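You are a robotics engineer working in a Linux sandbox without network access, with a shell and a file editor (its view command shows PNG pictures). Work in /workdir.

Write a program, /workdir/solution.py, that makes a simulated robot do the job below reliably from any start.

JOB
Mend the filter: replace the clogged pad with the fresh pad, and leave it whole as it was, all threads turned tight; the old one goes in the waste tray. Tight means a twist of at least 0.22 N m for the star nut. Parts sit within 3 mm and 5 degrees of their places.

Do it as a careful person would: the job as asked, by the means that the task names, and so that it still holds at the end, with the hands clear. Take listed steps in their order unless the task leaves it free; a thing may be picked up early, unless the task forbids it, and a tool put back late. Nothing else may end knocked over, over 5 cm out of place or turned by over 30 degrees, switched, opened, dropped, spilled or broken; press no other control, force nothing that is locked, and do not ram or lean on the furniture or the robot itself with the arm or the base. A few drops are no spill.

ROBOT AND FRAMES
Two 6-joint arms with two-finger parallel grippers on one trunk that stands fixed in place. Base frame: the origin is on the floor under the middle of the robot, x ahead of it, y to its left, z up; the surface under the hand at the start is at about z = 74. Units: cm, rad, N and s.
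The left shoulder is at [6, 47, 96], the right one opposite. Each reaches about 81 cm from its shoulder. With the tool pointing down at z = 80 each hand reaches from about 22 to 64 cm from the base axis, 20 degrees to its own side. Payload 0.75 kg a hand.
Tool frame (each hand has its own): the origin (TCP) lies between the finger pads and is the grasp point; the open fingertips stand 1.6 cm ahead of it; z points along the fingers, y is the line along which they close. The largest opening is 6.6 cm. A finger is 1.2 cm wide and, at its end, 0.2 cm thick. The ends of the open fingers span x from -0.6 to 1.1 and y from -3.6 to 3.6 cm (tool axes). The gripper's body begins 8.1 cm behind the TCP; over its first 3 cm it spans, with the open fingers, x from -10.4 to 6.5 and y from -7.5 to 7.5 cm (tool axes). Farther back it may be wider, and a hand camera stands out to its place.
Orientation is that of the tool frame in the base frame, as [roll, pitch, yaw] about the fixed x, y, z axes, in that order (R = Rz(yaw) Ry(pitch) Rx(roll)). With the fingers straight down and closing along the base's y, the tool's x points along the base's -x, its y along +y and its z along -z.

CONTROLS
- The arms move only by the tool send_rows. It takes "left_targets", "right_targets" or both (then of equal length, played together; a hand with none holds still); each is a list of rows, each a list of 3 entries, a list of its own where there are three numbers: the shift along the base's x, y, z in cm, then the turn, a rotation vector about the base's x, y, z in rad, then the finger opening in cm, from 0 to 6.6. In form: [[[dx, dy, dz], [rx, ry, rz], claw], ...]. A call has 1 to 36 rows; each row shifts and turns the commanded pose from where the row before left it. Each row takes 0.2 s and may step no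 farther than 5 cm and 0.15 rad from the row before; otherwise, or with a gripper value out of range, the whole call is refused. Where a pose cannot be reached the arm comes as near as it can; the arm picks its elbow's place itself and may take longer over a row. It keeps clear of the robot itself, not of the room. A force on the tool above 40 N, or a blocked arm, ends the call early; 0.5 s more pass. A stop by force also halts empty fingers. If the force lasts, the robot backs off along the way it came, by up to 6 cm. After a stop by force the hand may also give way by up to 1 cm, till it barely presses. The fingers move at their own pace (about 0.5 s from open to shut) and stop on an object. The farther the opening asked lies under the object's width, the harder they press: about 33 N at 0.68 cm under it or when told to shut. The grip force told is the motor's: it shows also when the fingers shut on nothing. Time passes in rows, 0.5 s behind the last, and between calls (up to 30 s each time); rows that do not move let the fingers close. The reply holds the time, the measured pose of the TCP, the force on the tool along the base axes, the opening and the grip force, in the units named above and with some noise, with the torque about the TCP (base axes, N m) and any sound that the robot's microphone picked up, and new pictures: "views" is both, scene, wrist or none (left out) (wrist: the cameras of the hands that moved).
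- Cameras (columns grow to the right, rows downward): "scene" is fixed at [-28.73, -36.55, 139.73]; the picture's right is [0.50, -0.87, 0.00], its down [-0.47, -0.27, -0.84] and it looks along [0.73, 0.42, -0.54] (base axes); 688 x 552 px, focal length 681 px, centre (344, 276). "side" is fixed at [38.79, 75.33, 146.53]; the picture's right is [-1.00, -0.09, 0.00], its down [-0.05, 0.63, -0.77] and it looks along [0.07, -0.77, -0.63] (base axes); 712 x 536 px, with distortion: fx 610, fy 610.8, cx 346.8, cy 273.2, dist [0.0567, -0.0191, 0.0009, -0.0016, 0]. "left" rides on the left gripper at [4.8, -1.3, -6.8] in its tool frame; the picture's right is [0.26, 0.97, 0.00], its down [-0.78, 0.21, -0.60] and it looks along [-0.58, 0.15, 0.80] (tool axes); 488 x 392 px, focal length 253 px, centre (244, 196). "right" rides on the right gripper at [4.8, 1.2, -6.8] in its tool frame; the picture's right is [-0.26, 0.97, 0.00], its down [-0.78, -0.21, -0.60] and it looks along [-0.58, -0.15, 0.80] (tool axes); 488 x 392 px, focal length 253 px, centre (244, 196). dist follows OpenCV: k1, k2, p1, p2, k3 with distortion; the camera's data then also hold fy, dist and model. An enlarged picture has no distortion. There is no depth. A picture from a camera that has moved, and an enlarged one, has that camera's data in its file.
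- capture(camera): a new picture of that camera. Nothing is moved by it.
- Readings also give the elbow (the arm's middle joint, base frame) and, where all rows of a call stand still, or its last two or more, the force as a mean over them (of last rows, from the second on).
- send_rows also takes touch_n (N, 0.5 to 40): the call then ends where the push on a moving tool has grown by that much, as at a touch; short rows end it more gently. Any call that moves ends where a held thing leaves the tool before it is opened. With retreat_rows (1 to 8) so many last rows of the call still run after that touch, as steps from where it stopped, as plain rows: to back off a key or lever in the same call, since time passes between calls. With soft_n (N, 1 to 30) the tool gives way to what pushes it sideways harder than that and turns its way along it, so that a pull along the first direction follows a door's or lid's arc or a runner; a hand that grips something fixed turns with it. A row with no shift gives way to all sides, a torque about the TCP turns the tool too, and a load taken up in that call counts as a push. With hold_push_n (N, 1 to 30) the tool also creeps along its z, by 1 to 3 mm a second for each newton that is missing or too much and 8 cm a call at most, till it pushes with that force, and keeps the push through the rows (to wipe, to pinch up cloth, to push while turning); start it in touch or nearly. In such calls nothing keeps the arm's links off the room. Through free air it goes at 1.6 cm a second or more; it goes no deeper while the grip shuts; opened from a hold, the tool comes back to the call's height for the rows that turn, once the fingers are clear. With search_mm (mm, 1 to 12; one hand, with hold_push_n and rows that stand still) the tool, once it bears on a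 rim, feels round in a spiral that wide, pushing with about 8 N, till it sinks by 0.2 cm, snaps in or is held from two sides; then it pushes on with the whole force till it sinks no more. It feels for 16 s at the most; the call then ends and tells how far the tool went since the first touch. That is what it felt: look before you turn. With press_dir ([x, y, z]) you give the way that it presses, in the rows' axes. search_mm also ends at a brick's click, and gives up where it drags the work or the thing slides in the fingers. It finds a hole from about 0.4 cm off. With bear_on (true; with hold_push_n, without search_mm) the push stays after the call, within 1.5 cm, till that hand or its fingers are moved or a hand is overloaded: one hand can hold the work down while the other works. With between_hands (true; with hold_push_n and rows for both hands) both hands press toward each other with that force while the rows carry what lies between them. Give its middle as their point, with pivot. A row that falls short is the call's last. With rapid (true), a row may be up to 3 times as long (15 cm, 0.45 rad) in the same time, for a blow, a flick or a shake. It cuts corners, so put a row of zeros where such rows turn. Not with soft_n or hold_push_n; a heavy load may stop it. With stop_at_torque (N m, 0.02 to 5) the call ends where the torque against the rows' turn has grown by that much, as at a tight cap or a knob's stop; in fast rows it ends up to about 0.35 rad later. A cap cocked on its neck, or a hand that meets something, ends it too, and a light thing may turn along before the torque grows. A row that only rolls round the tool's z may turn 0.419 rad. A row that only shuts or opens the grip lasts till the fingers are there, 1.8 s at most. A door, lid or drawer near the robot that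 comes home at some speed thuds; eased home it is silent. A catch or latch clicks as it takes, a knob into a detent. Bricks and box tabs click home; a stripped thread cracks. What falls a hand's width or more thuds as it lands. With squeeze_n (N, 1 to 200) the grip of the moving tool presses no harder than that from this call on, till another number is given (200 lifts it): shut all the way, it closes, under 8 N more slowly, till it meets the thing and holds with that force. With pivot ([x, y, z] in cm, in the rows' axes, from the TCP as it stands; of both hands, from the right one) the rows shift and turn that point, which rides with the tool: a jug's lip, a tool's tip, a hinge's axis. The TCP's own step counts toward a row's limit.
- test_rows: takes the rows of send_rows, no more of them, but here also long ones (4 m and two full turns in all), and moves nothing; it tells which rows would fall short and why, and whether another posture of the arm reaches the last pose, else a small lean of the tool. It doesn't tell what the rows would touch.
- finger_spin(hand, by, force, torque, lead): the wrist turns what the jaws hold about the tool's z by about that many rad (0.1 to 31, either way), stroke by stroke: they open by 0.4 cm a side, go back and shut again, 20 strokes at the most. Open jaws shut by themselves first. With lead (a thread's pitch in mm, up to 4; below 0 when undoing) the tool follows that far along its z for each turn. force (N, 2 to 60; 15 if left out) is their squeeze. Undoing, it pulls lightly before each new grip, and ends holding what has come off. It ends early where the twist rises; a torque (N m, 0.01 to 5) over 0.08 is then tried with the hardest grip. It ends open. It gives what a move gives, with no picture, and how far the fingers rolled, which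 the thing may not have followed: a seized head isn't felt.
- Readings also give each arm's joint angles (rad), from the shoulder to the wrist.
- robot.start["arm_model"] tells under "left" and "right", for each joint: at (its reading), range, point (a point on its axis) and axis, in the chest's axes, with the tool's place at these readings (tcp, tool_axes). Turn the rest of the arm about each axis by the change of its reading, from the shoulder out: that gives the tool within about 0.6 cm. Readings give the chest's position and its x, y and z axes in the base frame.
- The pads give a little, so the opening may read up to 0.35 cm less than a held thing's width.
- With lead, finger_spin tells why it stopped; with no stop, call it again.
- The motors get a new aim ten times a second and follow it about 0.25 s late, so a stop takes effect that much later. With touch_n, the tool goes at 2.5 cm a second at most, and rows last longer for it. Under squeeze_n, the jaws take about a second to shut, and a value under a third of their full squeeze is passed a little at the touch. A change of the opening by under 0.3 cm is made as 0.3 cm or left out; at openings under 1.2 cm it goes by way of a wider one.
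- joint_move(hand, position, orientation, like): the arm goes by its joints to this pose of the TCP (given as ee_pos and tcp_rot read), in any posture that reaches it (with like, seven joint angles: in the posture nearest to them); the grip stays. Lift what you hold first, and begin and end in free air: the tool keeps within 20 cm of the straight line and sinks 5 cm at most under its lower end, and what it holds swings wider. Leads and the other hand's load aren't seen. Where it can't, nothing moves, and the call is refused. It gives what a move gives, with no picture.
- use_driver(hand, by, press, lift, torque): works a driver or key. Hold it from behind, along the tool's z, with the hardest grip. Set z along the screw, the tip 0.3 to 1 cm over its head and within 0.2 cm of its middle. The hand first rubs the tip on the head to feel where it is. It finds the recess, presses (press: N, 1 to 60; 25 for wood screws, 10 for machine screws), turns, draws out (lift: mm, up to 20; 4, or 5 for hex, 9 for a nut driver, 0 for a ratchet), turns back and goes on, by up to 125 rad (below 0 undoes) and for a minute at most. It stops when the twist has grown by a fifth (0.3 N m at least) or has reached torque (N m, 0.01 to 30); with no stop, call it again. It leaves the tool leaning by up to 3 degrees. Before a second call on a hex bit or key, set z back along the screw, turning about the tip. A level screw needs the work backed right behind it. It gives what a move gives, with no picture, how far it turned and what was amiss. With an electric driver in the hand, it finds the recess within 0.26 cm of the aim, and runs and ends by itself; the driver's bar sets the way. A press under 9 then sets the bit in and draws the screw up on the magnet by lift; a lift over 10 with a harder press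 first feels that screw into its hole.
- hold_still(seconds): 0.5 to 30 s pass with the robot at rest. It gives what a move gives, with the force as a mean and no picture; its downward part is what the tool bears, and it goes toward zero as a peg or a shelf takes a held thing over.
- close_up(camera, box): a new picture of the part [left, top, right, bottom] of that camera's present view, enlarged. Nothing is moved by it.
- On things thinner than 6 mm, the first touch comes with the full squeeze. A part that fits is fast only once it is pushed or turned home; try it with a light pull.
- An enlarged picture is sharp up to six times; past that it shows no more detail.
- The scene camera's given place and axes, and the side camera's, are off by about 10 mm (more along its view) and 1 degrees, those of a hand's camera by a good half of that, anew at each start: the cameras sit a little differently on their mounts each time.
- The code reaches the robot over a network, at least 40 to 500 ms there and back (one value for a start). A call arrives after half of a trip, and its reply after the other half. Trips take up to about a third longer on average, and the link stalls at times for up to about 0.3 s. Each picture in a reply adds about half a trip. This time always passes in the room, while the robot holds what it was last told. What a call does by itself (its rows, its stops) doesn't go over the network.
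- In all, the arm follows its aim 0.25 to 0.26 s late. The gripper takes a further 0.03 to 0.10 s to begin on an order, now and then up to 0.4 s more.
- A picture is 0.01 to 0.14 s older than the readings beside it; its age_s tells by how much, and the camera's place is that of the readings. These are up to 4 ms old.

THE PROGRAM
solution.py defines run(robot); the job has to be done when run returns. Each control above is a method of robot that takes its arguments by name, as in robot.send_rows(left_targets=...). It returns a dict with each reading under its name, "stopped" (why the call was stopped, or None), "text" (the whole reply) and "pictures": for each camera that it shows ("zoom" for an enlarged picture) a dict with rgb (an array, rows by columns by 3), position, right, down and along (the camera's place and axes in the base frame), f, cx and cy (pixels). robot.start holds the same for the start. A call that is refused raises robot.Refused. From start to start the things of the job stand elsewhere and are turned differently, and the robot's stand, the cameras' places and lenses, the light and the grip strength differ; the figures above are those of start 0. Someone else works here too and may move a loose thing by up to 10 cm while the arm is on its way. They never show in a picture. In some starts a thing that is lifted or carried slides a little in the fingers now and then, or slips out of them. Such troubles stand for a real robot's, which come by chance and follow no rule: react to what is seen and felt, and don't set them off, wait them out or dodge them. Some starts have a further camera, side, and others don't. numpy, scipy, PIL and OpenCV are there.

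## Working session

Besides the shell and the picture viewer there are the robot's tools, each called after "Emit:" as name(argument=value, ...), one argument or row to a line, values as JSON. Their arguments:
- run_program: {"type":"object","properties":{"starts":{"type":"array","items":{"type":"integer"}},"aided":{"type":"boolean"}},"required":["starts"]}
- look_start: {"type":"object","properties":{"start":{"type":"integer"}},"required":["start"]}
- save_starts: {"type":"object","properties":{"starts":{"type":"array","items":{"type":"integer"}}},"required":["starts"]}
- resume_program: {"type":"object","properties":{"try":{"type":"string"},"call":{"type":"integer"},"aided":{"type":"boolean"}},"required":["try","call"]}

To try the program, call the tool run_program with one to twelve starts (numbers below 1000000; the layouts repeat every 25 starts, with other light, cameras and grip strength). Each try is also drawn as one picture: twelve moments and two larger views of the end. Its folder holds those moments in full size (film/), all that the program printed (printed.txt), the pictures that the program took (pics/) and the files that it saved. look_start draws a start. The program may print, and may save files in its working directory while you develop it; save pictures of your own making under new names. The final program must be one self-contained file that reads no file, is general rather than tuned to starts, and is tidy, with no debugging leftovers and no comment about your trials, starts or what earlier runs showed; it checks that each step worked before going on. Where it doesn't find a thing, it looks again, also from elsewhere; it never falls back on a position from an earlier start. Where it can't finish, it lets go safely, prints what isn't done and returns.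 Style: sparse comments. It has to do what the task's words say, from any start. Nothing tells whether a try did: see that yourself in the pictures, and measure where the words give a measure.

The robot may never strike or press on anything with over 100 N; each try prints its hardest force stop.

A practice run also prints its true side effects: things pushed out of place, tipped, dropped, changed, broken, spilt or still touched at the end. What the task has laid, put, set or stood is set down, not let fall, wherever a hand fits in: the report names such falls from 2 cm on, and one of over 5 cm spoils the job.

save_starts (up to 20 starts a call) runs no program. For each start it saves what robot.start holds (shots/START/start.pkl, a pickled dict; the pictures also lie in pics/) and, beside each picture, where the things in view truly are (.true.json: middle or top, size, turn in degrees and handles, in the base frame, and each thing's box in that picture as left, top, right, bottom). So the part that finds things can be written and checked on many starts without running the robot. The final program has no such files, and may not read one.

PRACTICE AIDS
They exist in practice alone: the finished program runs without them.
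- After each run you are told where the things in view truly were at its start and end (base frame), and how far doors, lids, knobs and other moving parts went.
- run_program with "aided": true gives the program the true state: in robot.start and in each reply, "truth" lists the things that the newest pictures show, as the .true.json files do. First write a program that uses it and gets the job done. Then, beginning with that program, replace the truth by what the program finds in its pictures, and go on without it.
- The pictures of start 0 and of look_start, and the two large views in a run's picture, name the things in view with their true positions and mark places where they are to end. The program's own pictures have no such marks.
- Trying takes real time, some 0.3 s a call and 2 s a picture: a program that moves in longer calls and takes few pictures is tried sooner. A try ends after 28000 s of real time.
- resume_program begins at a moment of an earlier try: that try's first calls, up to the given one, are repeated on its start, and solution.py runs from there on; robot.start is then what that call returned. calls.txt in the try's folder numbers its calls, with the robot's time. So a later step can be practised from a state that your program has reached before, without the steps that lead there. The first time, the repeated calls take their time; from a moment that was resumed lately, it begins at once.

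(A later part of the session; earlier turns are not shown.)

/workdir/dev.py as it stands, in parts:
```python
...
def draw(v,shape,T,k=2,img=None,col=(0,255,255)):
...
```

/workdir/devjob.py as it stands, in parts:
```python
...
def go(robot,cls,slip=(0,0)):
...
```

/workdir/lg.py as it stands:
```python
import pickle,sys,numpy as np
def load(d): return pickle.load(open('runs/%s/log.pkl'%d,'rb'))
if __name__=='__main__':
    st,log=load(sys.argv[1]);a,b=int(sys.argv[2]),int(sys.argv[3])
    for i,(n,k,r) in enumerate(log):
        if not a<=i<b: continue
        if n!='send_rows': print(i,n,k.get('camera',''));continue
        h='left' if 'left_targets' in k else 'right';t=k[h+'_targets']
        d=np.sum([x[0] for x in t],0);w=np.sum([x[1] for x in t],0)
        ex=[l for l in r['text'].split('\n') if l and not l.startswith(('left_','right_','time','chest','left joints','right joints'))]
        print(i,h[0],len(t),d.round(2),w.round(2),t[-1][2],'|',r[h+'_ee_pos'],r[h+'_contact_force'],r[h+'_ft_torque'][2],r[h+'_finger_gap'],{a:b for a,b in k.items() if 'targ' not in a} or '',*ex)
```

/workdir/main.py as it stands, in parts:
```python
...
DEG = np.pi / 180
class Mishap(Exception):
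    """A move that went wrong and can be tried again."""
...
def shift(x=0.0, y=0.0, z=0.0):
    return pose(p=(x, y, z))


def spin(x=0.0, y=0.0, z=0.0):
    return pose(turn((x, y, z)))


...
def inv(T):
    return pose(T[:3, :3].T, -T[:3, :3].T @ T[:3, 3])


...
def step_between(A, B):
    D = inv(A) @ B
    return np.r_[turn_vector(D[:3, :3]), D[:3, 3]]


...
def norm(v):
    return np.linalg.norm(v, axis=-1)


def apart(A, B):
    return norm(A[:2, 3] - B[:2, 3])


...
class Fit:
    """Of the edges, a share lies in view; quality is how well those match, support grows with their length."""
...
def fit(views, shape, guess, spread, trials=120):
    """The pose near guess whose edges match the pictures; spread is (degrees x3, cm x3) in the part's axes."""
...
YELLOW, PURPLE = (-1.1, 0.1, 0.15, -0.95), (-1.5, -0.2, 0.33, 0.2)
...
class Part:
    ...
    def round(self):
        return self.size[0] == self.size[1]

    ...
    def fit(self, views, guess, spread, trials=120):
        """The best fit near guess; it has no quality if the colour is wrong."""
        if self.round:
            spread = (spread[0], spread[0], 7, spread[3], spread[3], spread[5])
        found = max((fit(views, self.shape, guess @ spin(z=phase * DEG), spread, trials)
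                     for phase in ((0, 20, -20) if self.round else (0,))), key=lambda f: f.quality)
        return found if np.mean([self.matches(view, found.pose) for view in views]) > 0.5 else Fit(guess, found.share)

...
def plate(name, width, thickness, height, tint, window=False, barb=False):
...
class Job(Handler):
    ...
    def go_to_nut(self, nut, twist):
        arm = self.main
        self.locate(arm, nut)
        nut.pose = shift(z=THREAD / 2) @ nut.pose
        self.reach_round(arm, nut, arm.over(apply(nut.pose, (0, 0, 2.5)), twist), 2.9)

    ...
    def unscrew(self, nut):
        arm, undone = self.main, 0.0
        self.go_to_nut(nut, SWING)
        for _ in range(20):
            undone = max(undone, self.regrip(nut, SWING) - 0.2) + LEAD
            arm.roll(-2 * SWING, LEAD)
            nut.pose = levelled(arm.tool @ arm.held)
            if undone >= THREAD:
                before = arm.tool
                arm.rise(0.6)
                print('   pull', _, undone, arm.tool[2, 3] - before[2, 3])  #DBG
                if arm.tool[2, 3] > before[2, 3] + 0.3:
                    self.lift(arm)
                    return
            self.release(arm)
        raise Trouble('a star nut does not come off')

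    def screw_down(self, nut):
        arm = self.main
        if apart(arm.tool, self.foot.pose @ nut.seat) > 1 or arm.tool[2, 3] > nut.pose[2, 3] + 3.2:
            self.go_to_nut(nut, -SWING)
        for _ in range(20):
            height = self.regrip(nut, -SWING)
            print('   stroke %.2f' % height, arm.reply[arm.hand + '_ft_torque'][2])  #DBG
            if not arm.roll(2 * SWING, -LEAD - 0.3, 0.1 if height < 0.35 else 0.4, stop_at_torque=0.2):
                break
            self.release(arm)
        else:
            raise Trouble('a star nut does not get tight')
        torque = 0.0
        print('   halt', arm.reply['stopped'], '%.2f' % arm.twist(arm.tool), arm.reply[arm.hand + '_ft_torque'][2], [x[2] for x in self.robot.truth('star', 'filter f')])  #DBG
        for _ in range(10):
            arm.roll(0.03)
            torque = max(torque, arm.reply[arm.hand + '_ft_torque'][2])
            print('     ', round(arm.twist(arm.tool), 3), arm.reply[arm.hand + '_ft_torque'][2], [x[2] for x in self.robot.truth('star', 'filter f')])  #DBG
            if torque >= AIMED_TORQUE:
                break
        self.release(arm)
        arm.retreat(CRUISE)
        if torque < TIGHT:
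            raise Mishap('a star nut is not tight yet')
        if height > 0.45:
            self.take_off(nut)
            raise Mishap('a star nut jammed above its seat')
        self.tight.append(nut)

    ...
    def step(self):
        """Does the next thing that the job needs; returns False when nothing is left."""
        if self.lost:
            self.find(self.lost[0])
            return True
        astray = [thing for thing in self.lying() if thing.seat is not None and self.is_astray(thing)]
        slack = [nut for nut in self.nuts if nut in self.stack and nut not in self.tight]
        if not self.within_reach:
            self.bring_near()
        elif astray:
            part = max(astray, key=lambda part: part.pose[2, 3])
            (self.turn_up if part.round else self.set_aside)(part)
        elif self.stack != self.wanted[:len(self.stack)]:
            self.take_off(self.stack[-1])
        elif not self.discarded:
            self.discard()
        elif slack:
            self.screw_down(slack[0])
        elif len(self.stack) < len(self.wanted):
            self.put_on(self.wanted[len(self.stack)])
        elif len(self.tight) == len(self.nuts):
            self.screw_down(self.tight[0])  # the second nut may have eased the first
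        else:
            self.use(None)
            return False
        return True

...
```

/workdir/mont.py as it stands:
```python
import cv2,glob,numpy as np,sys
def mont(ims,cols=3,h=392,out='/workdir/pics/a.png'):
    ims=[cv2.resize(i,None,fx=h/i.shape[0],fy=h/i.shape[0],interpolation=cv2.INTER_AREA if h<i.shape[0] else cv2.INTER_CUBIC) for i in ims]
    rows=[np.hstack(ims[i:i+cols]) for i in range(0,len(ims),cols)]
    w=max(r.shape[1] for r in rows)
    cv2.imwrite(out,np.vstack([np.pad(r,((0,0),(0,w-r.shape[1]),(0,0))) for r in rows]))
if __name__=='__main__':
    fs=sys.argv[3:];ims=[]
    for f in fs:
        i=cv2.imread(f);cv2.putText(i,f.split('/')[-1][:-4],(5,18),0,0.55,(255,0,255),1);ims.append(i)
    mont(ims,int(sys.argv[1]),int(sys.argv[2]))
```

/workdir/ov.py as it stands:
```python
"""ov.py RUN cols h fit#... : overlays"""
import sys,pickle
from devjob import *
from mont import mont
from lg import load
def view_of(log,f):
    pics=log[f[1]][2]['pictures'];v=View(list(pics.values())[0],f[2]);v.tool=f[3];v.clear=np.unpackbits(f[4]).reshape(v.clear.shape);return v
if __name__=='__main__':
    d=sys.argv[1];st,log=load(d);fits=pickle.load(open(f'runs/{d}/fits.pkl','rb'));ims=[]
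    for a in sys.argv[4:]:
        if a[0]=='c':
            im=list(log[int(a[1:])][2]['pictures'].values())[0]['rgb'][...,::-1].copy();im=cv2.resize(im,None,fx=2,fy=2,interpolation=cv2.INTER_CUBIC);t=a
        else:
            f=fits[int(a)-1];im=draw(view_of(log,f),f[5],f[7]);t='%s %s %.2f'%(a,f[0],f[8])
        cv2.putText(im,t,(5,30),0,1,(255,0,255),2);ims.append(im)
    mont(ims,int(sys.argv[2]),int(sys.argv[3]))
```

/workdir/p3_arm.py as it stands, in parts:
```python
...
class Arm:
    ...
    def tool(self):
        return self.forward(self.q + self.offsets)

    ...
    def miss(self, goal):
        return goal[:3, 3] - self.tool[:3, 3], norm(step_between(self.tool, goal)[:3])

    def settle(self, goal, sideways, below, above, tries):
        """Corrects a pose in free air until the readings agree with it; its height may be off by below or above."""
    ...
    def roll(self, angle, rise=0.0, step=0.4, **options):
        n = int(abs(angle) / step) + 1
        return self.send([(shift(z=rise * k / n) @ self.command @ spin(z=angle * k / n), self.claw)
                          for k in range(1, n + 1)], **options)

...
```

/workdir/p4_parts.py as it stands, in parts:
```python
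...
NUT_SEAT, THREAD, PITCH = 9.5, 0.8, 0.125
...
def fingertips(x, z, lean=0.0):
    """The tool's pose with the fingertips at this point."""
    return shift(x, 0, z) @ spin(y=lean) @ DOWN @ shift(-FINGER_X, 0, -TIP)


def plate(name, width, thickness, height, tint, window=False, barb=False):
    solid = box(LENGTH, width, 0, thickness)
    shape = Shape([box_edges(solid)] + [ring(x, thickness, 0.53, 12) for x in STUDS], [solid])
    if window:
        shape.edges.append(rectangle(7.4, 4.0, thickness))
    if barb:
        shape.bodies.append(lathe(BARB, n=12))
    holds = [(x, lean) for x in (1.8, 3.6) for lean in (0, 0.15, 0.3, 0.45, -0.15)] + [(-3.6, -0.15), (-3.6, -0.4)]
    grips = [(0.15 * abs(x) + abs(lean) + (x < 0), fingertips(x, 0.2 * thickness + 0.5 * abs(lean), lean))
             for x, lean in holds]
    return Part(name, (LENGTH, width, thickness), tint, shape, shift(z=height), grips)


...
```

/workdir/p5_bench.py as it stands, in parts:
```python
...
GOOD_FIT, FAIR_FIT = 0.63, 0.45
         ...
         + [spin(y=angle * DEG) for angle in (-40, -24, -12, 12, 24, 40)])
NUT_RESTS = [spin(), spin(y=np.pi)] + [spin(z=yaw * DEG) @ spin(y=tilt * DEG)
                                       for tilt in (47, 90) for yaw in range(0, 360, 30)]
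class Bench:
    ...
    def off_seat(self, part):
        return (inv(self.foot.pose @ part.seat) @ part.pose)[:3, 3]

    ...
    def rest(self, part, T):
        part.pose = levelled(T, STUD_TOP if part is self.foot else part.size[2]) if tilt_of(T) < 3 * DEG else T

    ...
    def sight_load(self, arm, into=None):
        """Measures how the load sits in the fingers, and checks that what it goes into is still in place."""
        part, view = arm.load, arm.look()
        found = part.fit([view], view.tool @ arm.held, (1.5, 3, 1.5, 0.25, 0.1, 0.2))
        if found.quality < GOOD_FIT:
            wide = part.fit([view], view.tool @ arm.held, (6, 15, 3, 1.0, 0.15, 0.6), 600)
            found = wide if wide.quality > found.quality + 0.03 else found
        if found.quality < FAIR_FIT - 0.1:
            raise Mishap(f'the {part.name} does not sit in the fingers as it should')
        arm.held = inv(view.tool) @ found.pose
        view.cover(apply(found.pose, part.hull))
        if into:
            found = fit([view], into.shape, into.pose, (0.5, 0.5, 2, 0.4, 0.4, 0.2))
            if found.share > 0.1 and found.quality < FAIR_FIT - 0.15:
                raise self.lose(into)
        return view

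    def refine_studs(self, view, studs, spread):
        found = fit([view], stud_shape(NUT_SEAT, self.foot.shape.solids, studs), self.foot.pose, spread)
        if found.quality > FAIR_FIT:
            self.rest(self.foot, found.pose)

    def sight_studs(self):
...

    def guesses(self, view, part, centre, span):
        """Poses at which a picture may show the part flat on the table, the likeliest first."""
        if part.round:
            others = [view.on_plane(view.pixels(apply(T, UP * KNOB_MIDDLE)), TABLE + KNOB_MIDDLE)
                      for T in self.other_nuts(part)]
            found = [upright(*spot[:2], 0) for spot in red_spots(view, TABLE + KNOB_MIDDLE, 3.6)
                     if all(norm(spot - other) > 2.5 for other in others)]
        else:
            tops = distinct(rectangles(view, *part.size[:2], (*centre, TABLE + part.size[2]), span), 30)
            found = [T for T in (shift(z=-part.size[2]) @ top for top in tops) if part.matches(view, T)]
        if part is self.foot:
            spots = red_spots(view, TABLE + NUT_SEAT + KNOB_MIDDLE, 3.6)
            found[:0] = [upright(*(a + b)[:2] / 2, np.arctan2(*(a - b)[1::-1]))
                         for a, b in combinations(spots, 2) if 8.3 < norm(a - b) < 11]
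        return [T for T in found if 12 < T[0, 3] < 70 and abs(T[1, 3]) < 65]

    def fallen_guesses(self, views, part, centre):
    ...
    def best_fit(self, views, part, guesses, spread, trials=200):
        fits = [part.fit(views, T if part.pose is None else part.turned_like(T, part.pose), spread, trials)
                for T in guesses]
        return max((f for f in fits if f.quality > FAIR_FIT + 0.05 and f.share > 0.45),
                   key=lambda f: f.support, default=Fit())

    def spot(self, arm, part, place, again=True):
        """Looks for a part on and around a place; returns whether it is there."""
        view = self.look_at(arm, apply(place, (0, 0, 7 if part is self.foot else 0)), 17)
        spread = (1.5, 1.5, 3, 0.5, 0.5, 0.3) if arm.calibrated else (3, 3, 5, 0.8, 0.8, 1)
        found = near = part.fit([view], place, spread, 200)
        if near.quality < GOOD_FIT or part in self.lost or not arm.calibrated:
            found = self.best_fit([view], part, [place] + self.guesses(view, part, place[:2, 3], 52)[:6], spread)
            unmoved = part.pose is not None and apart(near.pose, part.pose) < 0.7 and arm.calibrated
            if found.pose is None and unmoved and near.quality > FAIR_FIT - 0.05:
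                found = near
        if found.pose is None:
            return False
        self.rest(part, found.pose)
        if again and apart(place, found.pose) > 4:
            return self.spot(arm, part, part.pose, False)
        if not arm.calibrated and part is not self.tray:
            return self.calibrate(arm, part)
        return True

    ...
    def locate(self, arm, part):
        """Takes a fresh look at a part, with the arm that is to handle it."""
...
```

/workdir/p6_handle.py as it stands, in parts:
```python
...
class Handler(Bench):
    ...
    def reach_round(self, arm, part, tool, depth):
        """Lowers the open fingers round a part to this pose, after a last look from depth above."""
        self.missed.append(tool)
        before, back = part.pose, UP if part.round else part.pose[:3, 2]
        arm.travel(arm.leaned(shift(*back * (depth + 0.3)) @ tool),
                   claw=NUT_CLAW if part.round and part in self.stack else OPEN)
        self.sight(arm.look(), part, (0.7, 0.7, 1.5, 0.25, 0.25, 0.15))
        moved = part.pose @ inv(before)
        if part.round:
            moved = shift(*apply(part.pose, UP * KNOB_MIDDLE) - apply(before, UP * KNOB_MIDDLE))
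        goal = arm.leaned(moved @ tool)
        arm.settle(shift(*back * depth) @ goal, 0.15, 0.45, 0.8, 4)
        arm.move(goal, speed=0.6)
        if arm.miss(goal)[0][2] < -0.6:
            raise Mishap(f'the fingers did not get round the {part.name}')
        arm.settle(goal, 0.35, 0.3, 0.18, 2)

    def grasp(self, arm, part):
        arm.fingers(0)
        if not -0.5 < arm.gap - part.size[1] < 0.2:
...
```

View /workdir/pics/a.png

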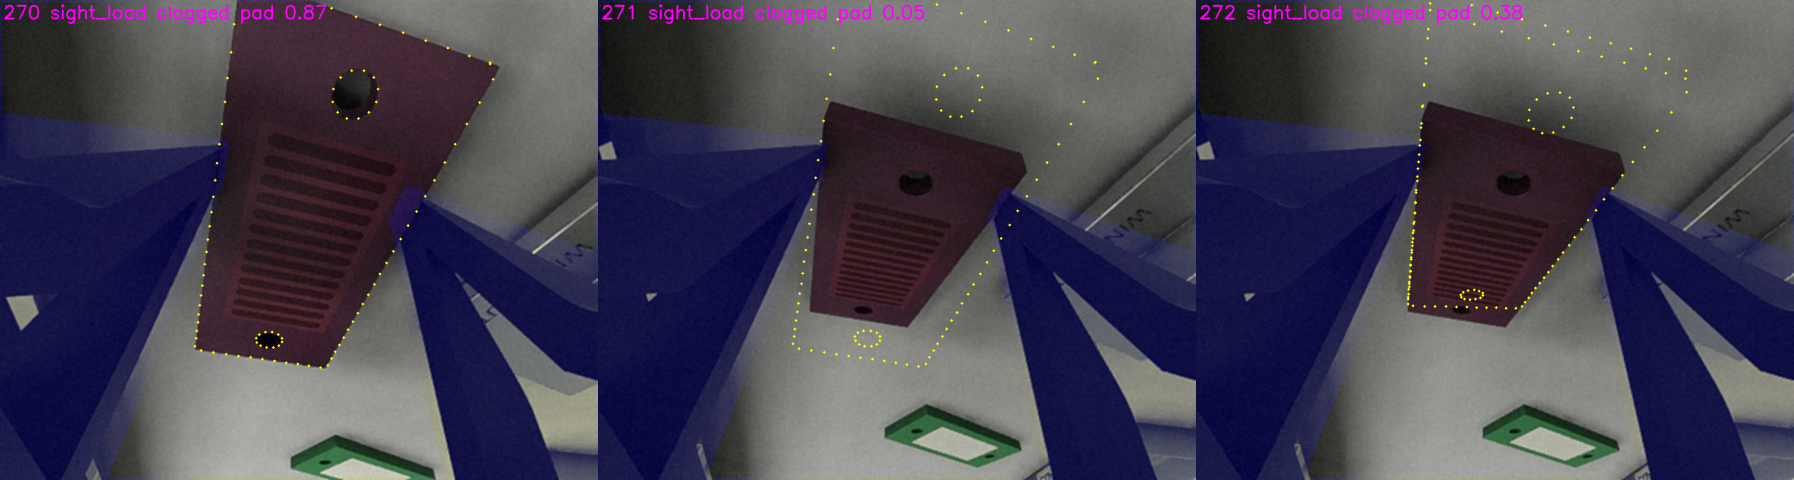

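```bash
cd /workdir && cat > t5.py <<'E'
import pickle,time
from devjob import *
from ov import view_of
from lg import load
from mont import mont
d='018_start35';st,log=load(d);fits=pickle.load(open(f'runs/{d}/fits.pkl','rb'))
f=fits[270];v=view_of(log,f);held=inv(v.tool)@f[6]
part=plate('clogged pad', 5.8, 0.9, 3.5, PURPLE)
t=time.time()
fs=[(part.fit([v], v.tool@spin(y=a*DEG)@shift(x)@held,(4,10,3,0.8,0.15,0.6),150),a,x) for a in (-40,-20,0,20,40) for x in (-3,-1.5,0,1.5,3)]
print(time.time()-t)
fs.sort(key=lambda f:-f[0].quality)
for g,a,x in fs[:6]:
    s=step_between(f[6],g.pose);print(a,x,round(g.quality,2),round(g.support),s[:3]/DEG,s[3:])
print(held)
print(inv(v.tool)@fs[0][0].pose, v.tool)
mont([draw(v,part.shape,fs[0][0].pose)],1,600)
E
python3 t5.py
```

```text
0.560941219329834
20 -3 0.8 39 [ 0.07 16.42  0.4 ] [ 2.34  0.05 -2.2 ]
20 -1.5 0.79 39 [ 0.01 16.44  0.41] [ 2.33  0.05 -2.2 ]
0 3 0.54 11 [ 0.01 16.37  0.31] [-3.68  0.01 -0.43]
20 3 0.54 11 [-0.2  16.66  0.34] [-3.67  0.01 -0.4 ]
0 1.5 0.53 13 [ 0.19 16.44  0.31] [-2.31  0.01 -0.83]
20 1.5 0.51 11 [ 0.09 16.7   0.32] [-2.29  0.01 -0.82]
[[-1.   -0.   -0.01 -1.71]
 [-0.    1.    0.01  0.01]
 [ 0.01  0.01 -1.    1.68]
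 [ 0.    0.    0.    1.  ]]
[[-0.96  0.   -0.29 -4.03]
 [ 0.    1.    0.01  0.04]
 [ 0.29  0.   -0.96  3.9 ]
 [ 0.    0.    0.    1.  ]] [[-0.    1.    0.   28.19]
 [ 1.    0.   -0.    3.72]
 [-0.    0.   -1.   79.54]
 [ 0.    0.    0.    1.  ]]
```

View /workdir/pics/a.png

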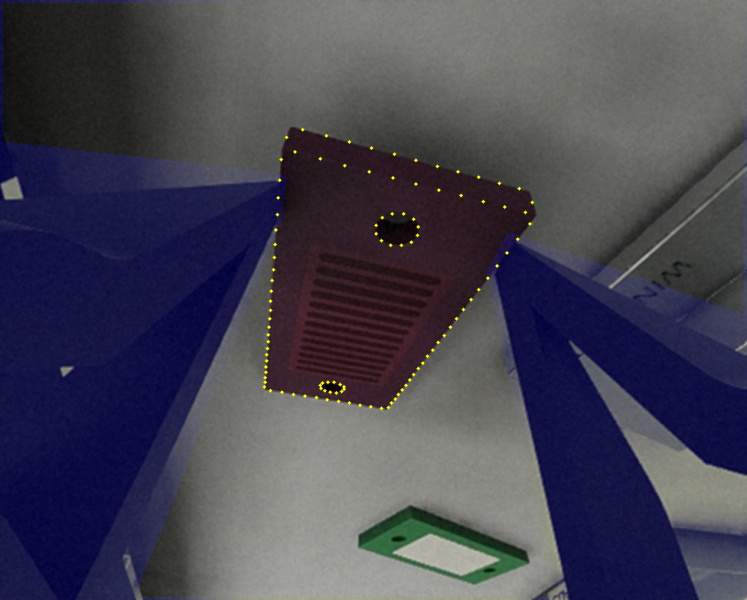

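```bash
cd /workdir && echo pulls; grep -h "^   pull" runs/018_*/trace.txt | awk '{printf "%s:%.2f ", $2,$4} END{print ""}'; echo; echo halts; grep -h -A11 "^   halt" runs/018_start11/trace.txt runs/018_start20/trace.txt | grep -v fit | cut -c1-120 | head -70
```

```text
pulls
7:0.83 7:0.80 7:0.62 7:0.92 6:0.13 7:0.73 6:0.06 7:0.91 7:0.94 7:0.75 7:0.67 7:0.62 7:0.70 7:0.59 7:0.04 8:0.46 7:0.50 7:0.76 7:0.86 6:0.04 7:0.66 7:0.49 7:0.60 7:1.62 5:0.02 6:0.03 7:0.81 4:0.14 5:0.14 6:0.12 7:0.69 7:0.80 7:0.35 

halts
   halt stopped in row 14 (left hand): the torque grew by the amount asked; the commanded pose is now the measured one -
      -1.466 0.32 [-101.0, -24.0, 97.0]
      -1.435 0.35 [-101.0, -25.0, 97.0]
      -1.41 0.38 [-101.0, -27.0, 97.0]
      -1.379 0.44 [-101.0, -28.0, 97.0]
      -1.349 0.43 [-101.0, -30.0, 97.0]
      -1.321 0.42 [-101.0, -32.0, 97.0]
      -1.293 0.51 [-101.0, -33.0, 97.0]
sight_studs c658
pick c660 left star nut [44.2  6.8 83.5] filter
--
   halt stopped in row 18 (left hand): the torque grew by the amount asked; the commanded pose is now the measured one -
      -1.069 0.39 [-101.0, -33.0, -33.0]
      -1.04 0.46 [-101.0, -33.0, -34.0]
      -1.014 0.51 [-101.0, -33.0, -36.0]
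screw_down c763 star nut
--
   halt stopped in row 3 (left hand): the torque grew by the amount asked; the commanded pose is now the measured one -2
      -2.652 0.25 [-101.0, -28.0, -36.0]
      -2.62 0.24 [-101.0, -28.0, -36.0]
      -2.594 0.32 [-101.0, -28.0, -36.0]
      -2.56 0.39 [-101.0, -29.0, -36.0]
      -2.53 0.43 [-101.0, -31.0, -36.0]
      -2.505 0.38 [-101.0, -32.0, -36.0]
      -2.473 0.43 [-101.0, -33.0, -36.0]
      -2.443 0.5 [-101.0, -35.0, -36.0]
The filter has the fresh pad and tight nuts; the clogged pad lies in the waste tray.
--
   halt stopped in row 4 (left hand): the torque grew by the amount asked; the commanded pose is now the measured one -2
      -2.38 0.32 [-21.0, 174.0, 59.0]
      -2.354 0.34 [-21.0, 174.0, 58.0]
      -2.323 0.37 [-21.0, 174.0, 56.0]
      -2.288 0.39 [-21.0, 174.0, 54.0]
      -2.265 0.42 [-21.0, 174.0, 52.0]
      -2.236 0.41 [-21.0, 174.0, 51.0]
      -2.21 0.46 [-21.0, 174.0, 49.0]
      -2.177 0.53 [-21.0, 174.0, 48.0]
sight_studs c852
pick c854 left star nut [37.5 12.9 83.5] filter
--
   halt stopped in row 10 (left hand): the torque grew by the amount asked; the commanded pose is now the measured one -
      -1.833 0.37 [-21.0, 111.0, 48.0]
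      -1.808 0.36 [-21.0, 110.0, 48.0]
      -1.775 0.39 [-21.0, 108.0, 48.0]
      -1.745 0.35 [-21.0, 107.0, 48.0]
      -1.721 0.46 [-21.0, 105.0, 48.0]
      -1.693 0.49 [-21.0, 104.0, 48.0]
screw_down c958 star nut
--
   halt stopped in row 3 (left hand): the torque grew by the amount asked; the commanded pose is now the measured one -2
      -2.66 0.36 [-21.0, 104.0, 49.0]
      -2.63 0.47 [-21.0, 104.0, 48.0]
The filter has the fresh pad and tight nuts; the clogged pad lies in the waste tray.
```

```bash
cd /workdir && cat > t6.py <<'E'
import glob,numpy as np
from lg import load
for d in sorted(glob.glob('runs/018_start*')):
    st,log=load(d[5:]);free=[];peaks=[];on=False
    for n,k,r in log:
        if n!='send_rows':continue
        h='left' if 'left_targets' in k else 'right'
        t=r[h+'_ft_torque'][2]
        if 'stop_at_torque' in k:
            if r['stopped']:peaks.append([t]);on=True
            else:free.append(t)
        elif on and k[h+'_targets'][0][2]==0 and abs(np.linalg.norm(k[h+'_targets'][0][1])-.03)<1e-3:peaks[-1].append(t)
        else:on=False
    print(d,h,'free',np.round(np.percentile(free,(0,50,100)),2) if free else None,[(p[0],max(p),len(p)-1) for p in peaks],'grip',max(r[h+'_grasp_force'] for n,k,r in log if n=='send_rows'))
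E
python3 t6.py
```

```text
runs/018_start11 left free [0.04 0.09 0.19] [(-0.27, 0.51, 7), (-0.39, 0.51, 3), (-0.32, 0.5, 8)] grip 33.9
runs/018_start15 left free [0.03 0.11 0.15] [(-0.4, 0.47, 2), (-0.37, 0.49, 4), (-0.42, 0.48, 2)] grip 27.8
runs/018_start18 left free [0.04 0.12 0.19] [(-0.31, 0.47, 8), (-0.21, 0.47, 3), (-0.36, 0.52, 5)] grip 33.8
runs/018_start20 left free [0.05 0.11 0.22] [(-0.28, 0.53, 8), (-0.27, 0.49, 6), (-0.39, 0.47, 2)] grip 33.8
runs/018_start27 left free [0.06 0.1  0.18] [(-0.32, 0.47, 6), (-0.33, 0.51, 8), (-0.48, 0.52, 2)] grip 33.7
runs/018_start34 left free [0.08 0.12 0.16] [(-0.44, 0.52, 2), (-0.32, 0.61, 2), (-0.4, 0.5, 7)] grip 33.9
runs/018_start35 left free [0.08 0.13 0.17] [(-0.3, 0.48, 5), (-0.32, 0.41, 10), (-0.34, 0.47, 2)] grip 27.8
runs/018_start38 left free [0.07 0.12 0.16] [(-0.47, 0.54, 2), (-0.27, 0.48, 4), (-0.35, 0.49, 8)] grip 34.0
runs/018_start41 left free None [] grip 34.0
runs/018_start42 left free None [] grip 34.0
runs/018_start48 left free [0.06 0.12 0.18] [(-0.32, 0.49, 8), (-0.34, 0.5, 6), (-0.27, 0.4, 10)] grip 30.9
runs/018_start49 left free [0.09 0.13 0.2 ] [(-0.33, 0.5, 6), (-0.31, 0.52, 6), (-0.39, 0.47, 2)] grip 33.7
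```

```bash
cd /workdir && cat > t7.py <<'E'
import glob,numpy as np
from lg import load
for d in sorted(glob.glob('runs/01[5-7]_start*')):
    try:st,log=load(d[5:])
    except Exception as e:continue
    print(d[5:],[max(r[h+'_grasp_force'] for n,k,r in log if n=='send_rows') for h in('left','right')],end='; ')
E
python3 t7.py; grep -h -A11 "^   halt" runs/018_start35/trace.txt runs/018_start48/trace.txt | grep -v fit | cut -c1-60 | tr '\n' ' ' | sed 's/halt/\n/g' | sed 's/  */ /g' | cut -c1-520
```

```text
015_start1 [34.0, 0.3]; 015_start10 [32.7, 32.5]; 015_start14 [0.2, 30.4]; 015_start16 [33.7, 0.2]; 015_start19 [33.8, 33.7]; 015_start2 [33.8, 33.7]; 015_start23 [33.7, 0.2]; 015_start24 [29.8, 29.6]; 015_start4 [27.7, 27.7]; 015_start5 [33.8, 33.7]; 015_start6 [30.8, 30.5]; 015_start9 [33.6, 0.2]; 016_start1 [34.1, 33.4]; 016_start10 [32.9, 32.4]; 016_start14 [0.3, 30.8]; 016_start16 [33.9, 0.2]; 016_start19 [33.8, 33.6]; 016_start2 [33.9, 33.1]; 016_start23 [33.7, 0.3]; 016_start24 [29.6, 29.3]; 016_start4 [27.9, 27.5]; 016_start5 [33.7, 33.3]; 016_start6 [30.8, 30.5]; 016_start9 [33.6, 33.4];  
 stopped in row 7 (left hand): the torque grew by the -2.139 0.31 [-106.0, 19.0, 49.0] -2.111 0.31 [-106.0, 17.0, 49.0] -2.083 0.32 [-106.0, 16.0, 49.0] -2.053 0.39 [-106.0, 14.0, 49.0] -2.02 0.48 [-106.0, 12.0, 49.0] sight_studs c4171 pick c4173 left star nut [42.5 0.8 83.4] filter -- 
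 stopped in row 4 (left hand): the torque grew by the -2.411 0.31 [-106.0, 13.0, 29.0] -2.381 0.38 [-106.0, 13.0, 27.0] -2.348 0.41 [-106.0, 13.0, 25.0] -2.317 0.18 [-106.0, 13.0, 25.0] -2.287 0.35 [-106.0, 13.0, 25.0] -2.261 0.37 [-106.0, 13.0, 25.0] -2.225 0.27 [-106.0, 13.0, 24.0] -2.201 0.35 [-106.0, 13.0, 24.0] -2.168 0.37 [-106.0, 13.0, 24.0] -2.147 0.4 [-106.0, 13.0, 23.0] screw_down c4328 star nut -- 
 stopped in row 3 (left hand): the torque grew by the -2.605 0.45 [-106.0, 4.0, 23.0] -2.577 0.47 [-106.0, 2.0, 23.0] The filter has the fresh pad and tight nuts; the clogged pad -- 
 stopped in row 18 (left hand): the torque grew by th -1.017 0.29 [-24.0, -143.0, 39.0] -0.986 0.37 [-24.0, -143.0, 37.0] -0.959 0.37 [-24.0, -143.0, 36.0] -0.927 0.39 [-24.0, -143.0, 35.0] -0.896 0.33 [-24.0, -143.0, 34.0] -0.872 0.43 [-24.0, -143.0, 32.0] -0.838 0.45 [-24.0, -143.0, 31.0] -0.809 0.49 [-24.0, -143.0, 29.0] sight_studs c736 pick c738 left star nut [41.4 26.8 83.6] filter -- 
 stopped in row 9 (left hand): the torque grew by the -1.936 0.32 [-24.0, 92.0, 29.0] -1.901 0.35 [-24.0, 90.0, 29.0] -1.877 0.4 [-24.0, 88.0, 29.0] -1.844 0.45 [-24.0, 87.0, 29.0] -1.813 0.45 [-24.0, 86.0, 29.0] -1.783 0.5 [-24.0, 85.0, 29.0] screw_down c839 star nut -- 
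 stopped in row 2 (left hand): the torque grew by the -2.606 0.26 [-24.0, 85.0, 41.0] -2.583 0.3 [-24.0, 85.0, 40.0] -2.55 0.33 [-24.0, 85.0, 38.0] -2.519 0.3 [-24.0, 85.0, 36.0] -2.498 0.36 [-24.0, 85.0, 35.0] -2.461 0.38 [-24.0, 85.0, 33.0] -2.437 0.4 [-24.0, 85.0, 32.0] -2.398 0.35 [-24.0, 85.0, 31.0] -2.374 0.39 [-24.0, 85.0, 29.0] -2.339 0.38 [-24.0, 85.0, 28.0] The filter has the fresh pad and tight nuts; the clogged pad 
```

```bash
cd /workdir && python3 - <<'E'
import re
def sub(f,a,b):
    s=open(f).read();assert s.count(a)==1,(f,a,s.count(a));open(f,'w').write(s.replace(a,b))
sub('p5_bench.py','''        if found.quality < GOOD_FIT:
            wide = part.fit([view], view.tool @ arm.held, (6, 15, 3, 1.0, 0.15, 0.6), 600)
            found = wide if wide.quality > found.quality + 0.03 else found
        if found.quality < FAIR_FIT - 0.1:
''','''        for enough, slides in ((GOOD_FIT, [shift()]), (FAIR_FIT + 0.1, SLIDES)):
            if found.quality < enough:
                wide = max((part.fit([view], view.tool @ slide @ arm.held, (6, 12, 3, 1.0, 0.15, 0.6), 400)
                            for slide in slides), key=lambda f: f.quality)
                found = wide if wide.quality > found.quality + 0.03 else found
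        if found.quality < FAIR_FIT - 0.05:
''')
sub('p5_bench.py','''NUT_RESTS =''','''SLIDES = [spin(y=angle * DEG) @ shift(x, 0, z) for angle in (-25, 0, 25) for x in (-2.5, 0, 2.5) for z in (0, 1)]
NUT_RESTS =''')
sub('p5_bench.py','''        if found.quality > FAIR_FIT:
            self.rest(self.foot, found.pose)
''','''        if found.quality > FAIR_FIT - 0.1:
            self.rest(self.foot, found.pose)
''')
sub('p5_bench.py','''        return max((f for f in fits if f.quality > FAIR_FIT + 0.05 and f.share > 0.45),
                   key=lambda f: f.support, default=Fit())
''','''        return max((f for f in fits if f.quality > FAIR_FIT + 0.05 and f.share > 0.45 and self.may_lie(part, f.pose)),
                   key=lambda f: f.support, default=Fit())
''')
sub('p5_bench.py','''        return [T for T in found if 12 < T[0, 3] < 70 and abs(T[1, 3]) < 65]
''','''        return [T for T in found if self.may_lie(part, T)]
''')
sub('p5_bench.py','''    def guesses(self, view, part, centre, span):
''','''    def may_lie(self, part, T):
        """The tray has much the outline of the filter's foot, but cannot be in its place."""
        return 10 < T[0, 3] < 70 and abs(T[1, 3]) < 66 and (part is not self.tray or apart(T, self.foot.pose) > 10)

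    def guesses(self, view, part, centre, span):
''')
sub('p5_bench.py','''        if near.quality < GOOD_FIT or part in self.lost or not arm.calibrated:
''','''        if near.quality < GOOD_FIT or part in self.lost or not arm.calibrated:
''')
sub('p4_parts.py','''    grips = [(0.15 * abs(x) + abs(lean) + (x < 0), fingertips(x, 0.2 * thickness + 0.5 * abs(lean), lean))
             for x, lean in holds]
''','''    tips = 0.2 * thickness + 0.12 * (width < 5.5)  # a narrow plate lies on a wider one
    grips = [(0.15 * abs(x) + abs(lean) + (x < 0), fingertips(x, tips + 0.5 * abs(lean), lean)) for x, lean in holds]
''')
sub('p6_handle.py','''        if arm.miss(goal)[0][2] < -0.6:
            raise Mishap(f'the fingers did not get round the {part.name}')
        arm.settle(goal, 0.35, 0.3, 0.18, 2)
''','''        arm.settle(goal, 0.35, 0.3, 0.18, 2)
        if arm.miss(goal)[0][2] < -0.55:
            raise Mishap(f'the fingers did not get round the {part.name}')
''')
sub('p7_job.py','''        self.locate(arm, nut)
        nut.pose = shift(z=THREAD / 2) @ nut.pose
''','''        height = 0 if nut.pose is None or nut in self.tight else np.clip(self.off_seat(nut)[2], 0, THREAD)
        self.locate(arm, nut)
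        nut.pose = shift(z=height) @ nut.pose
''')
sub('p7_job.py','before[2, 3] + 0.3:','before[2, 3] + 0.25:')
sub('p7_job.py','''        for _ in range(10):
            arm.roll(0.03)''','''        for _ in range(20):
            arm.roll(0.03)''')
sub('p7_job.py','''        elif len(self.tight) == len(self.nuts):
            self.screw_down(self.tight[0])  # the second nut may have eased the first
''','''        elif len(self.tight) < 2 * len(self.nuts):
            self.screw_down(self.tight[-2])  # each nut eases the other
''')
E
sh build.sh; sed -i 's/for a in (-40.*/for a,x in ((0,0),)]/' t5.py; cat > t5.py <<'E'
import pickle,time
from devjob import *
from ov import view_of
from lg import load
d='018_start35';st,log=load(d);fits=pickle.load(open(f'runs/{d}/fits.pkl','rb'))
f=fits[270];v=view_of(log,f);held=inv(v.tool)@f[6]
part=plate('clogged pad', 5.8, 0.9, 3.5, PURPLE)
t=time.time()
print(sorted(round(part.fit([v], v.tool@s@held,(6,12,3,1,0.15,0.6),400).quality,2) for s in SLIDES),time.time()-t)
E
python3 t5.py; timeout 500 python3 mock.py 10 16 17 | tail -8
```

```text
[0.0, 0.0, 0.0, 0.0, np.float64(0.26), np.float64(0.26), np.float64(0.36), np.float64(0.37), np.float64(0.43), np.float64(0.48), np.float64(0.5), np.float64(0.52), np.float64(0.53), np.float64(0.56), np.float64(0.79), np.float64(0.79), np.float64(0.79), np.float64(0.79)] 0.9516441822052002
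10 t925 c400 p129 T161 13s slide4.0 n[34. 18. 74.] n[44. 22. 74.] l:hea>32,28 l:coa>52,24 l:fee>44,38 l:col>28,38 l:clo>28,2 r:clo>w r:fre>28,2
16 t856 c379 p125 T89 12s slide0.0 n[46. 16. 74.] n[40. 26. 74.] l:hea>46,44 l:coa>32,18 l:fee>32,34 l:col>50,54 l:clo>28,-10 r:clo>w
17 t921 c399 p129 T178 13s slide3.2 n[34. 18. 74.] n[44. 26. 74.] l:hea>32,28 l:coa>52,26 l:fee>40,38 l:col>44,48 l:clo>28,2 r:clo>w r:fre>28,2
```

```bash
cd /workdir && cat > solution.py <<'E'
import sys; sys.path.insert(0,'/workdir')
from devjob import *
def run(robot): go(robot,Dev,slip=(0.15,0.4))
E
```

```text
(no output)
```

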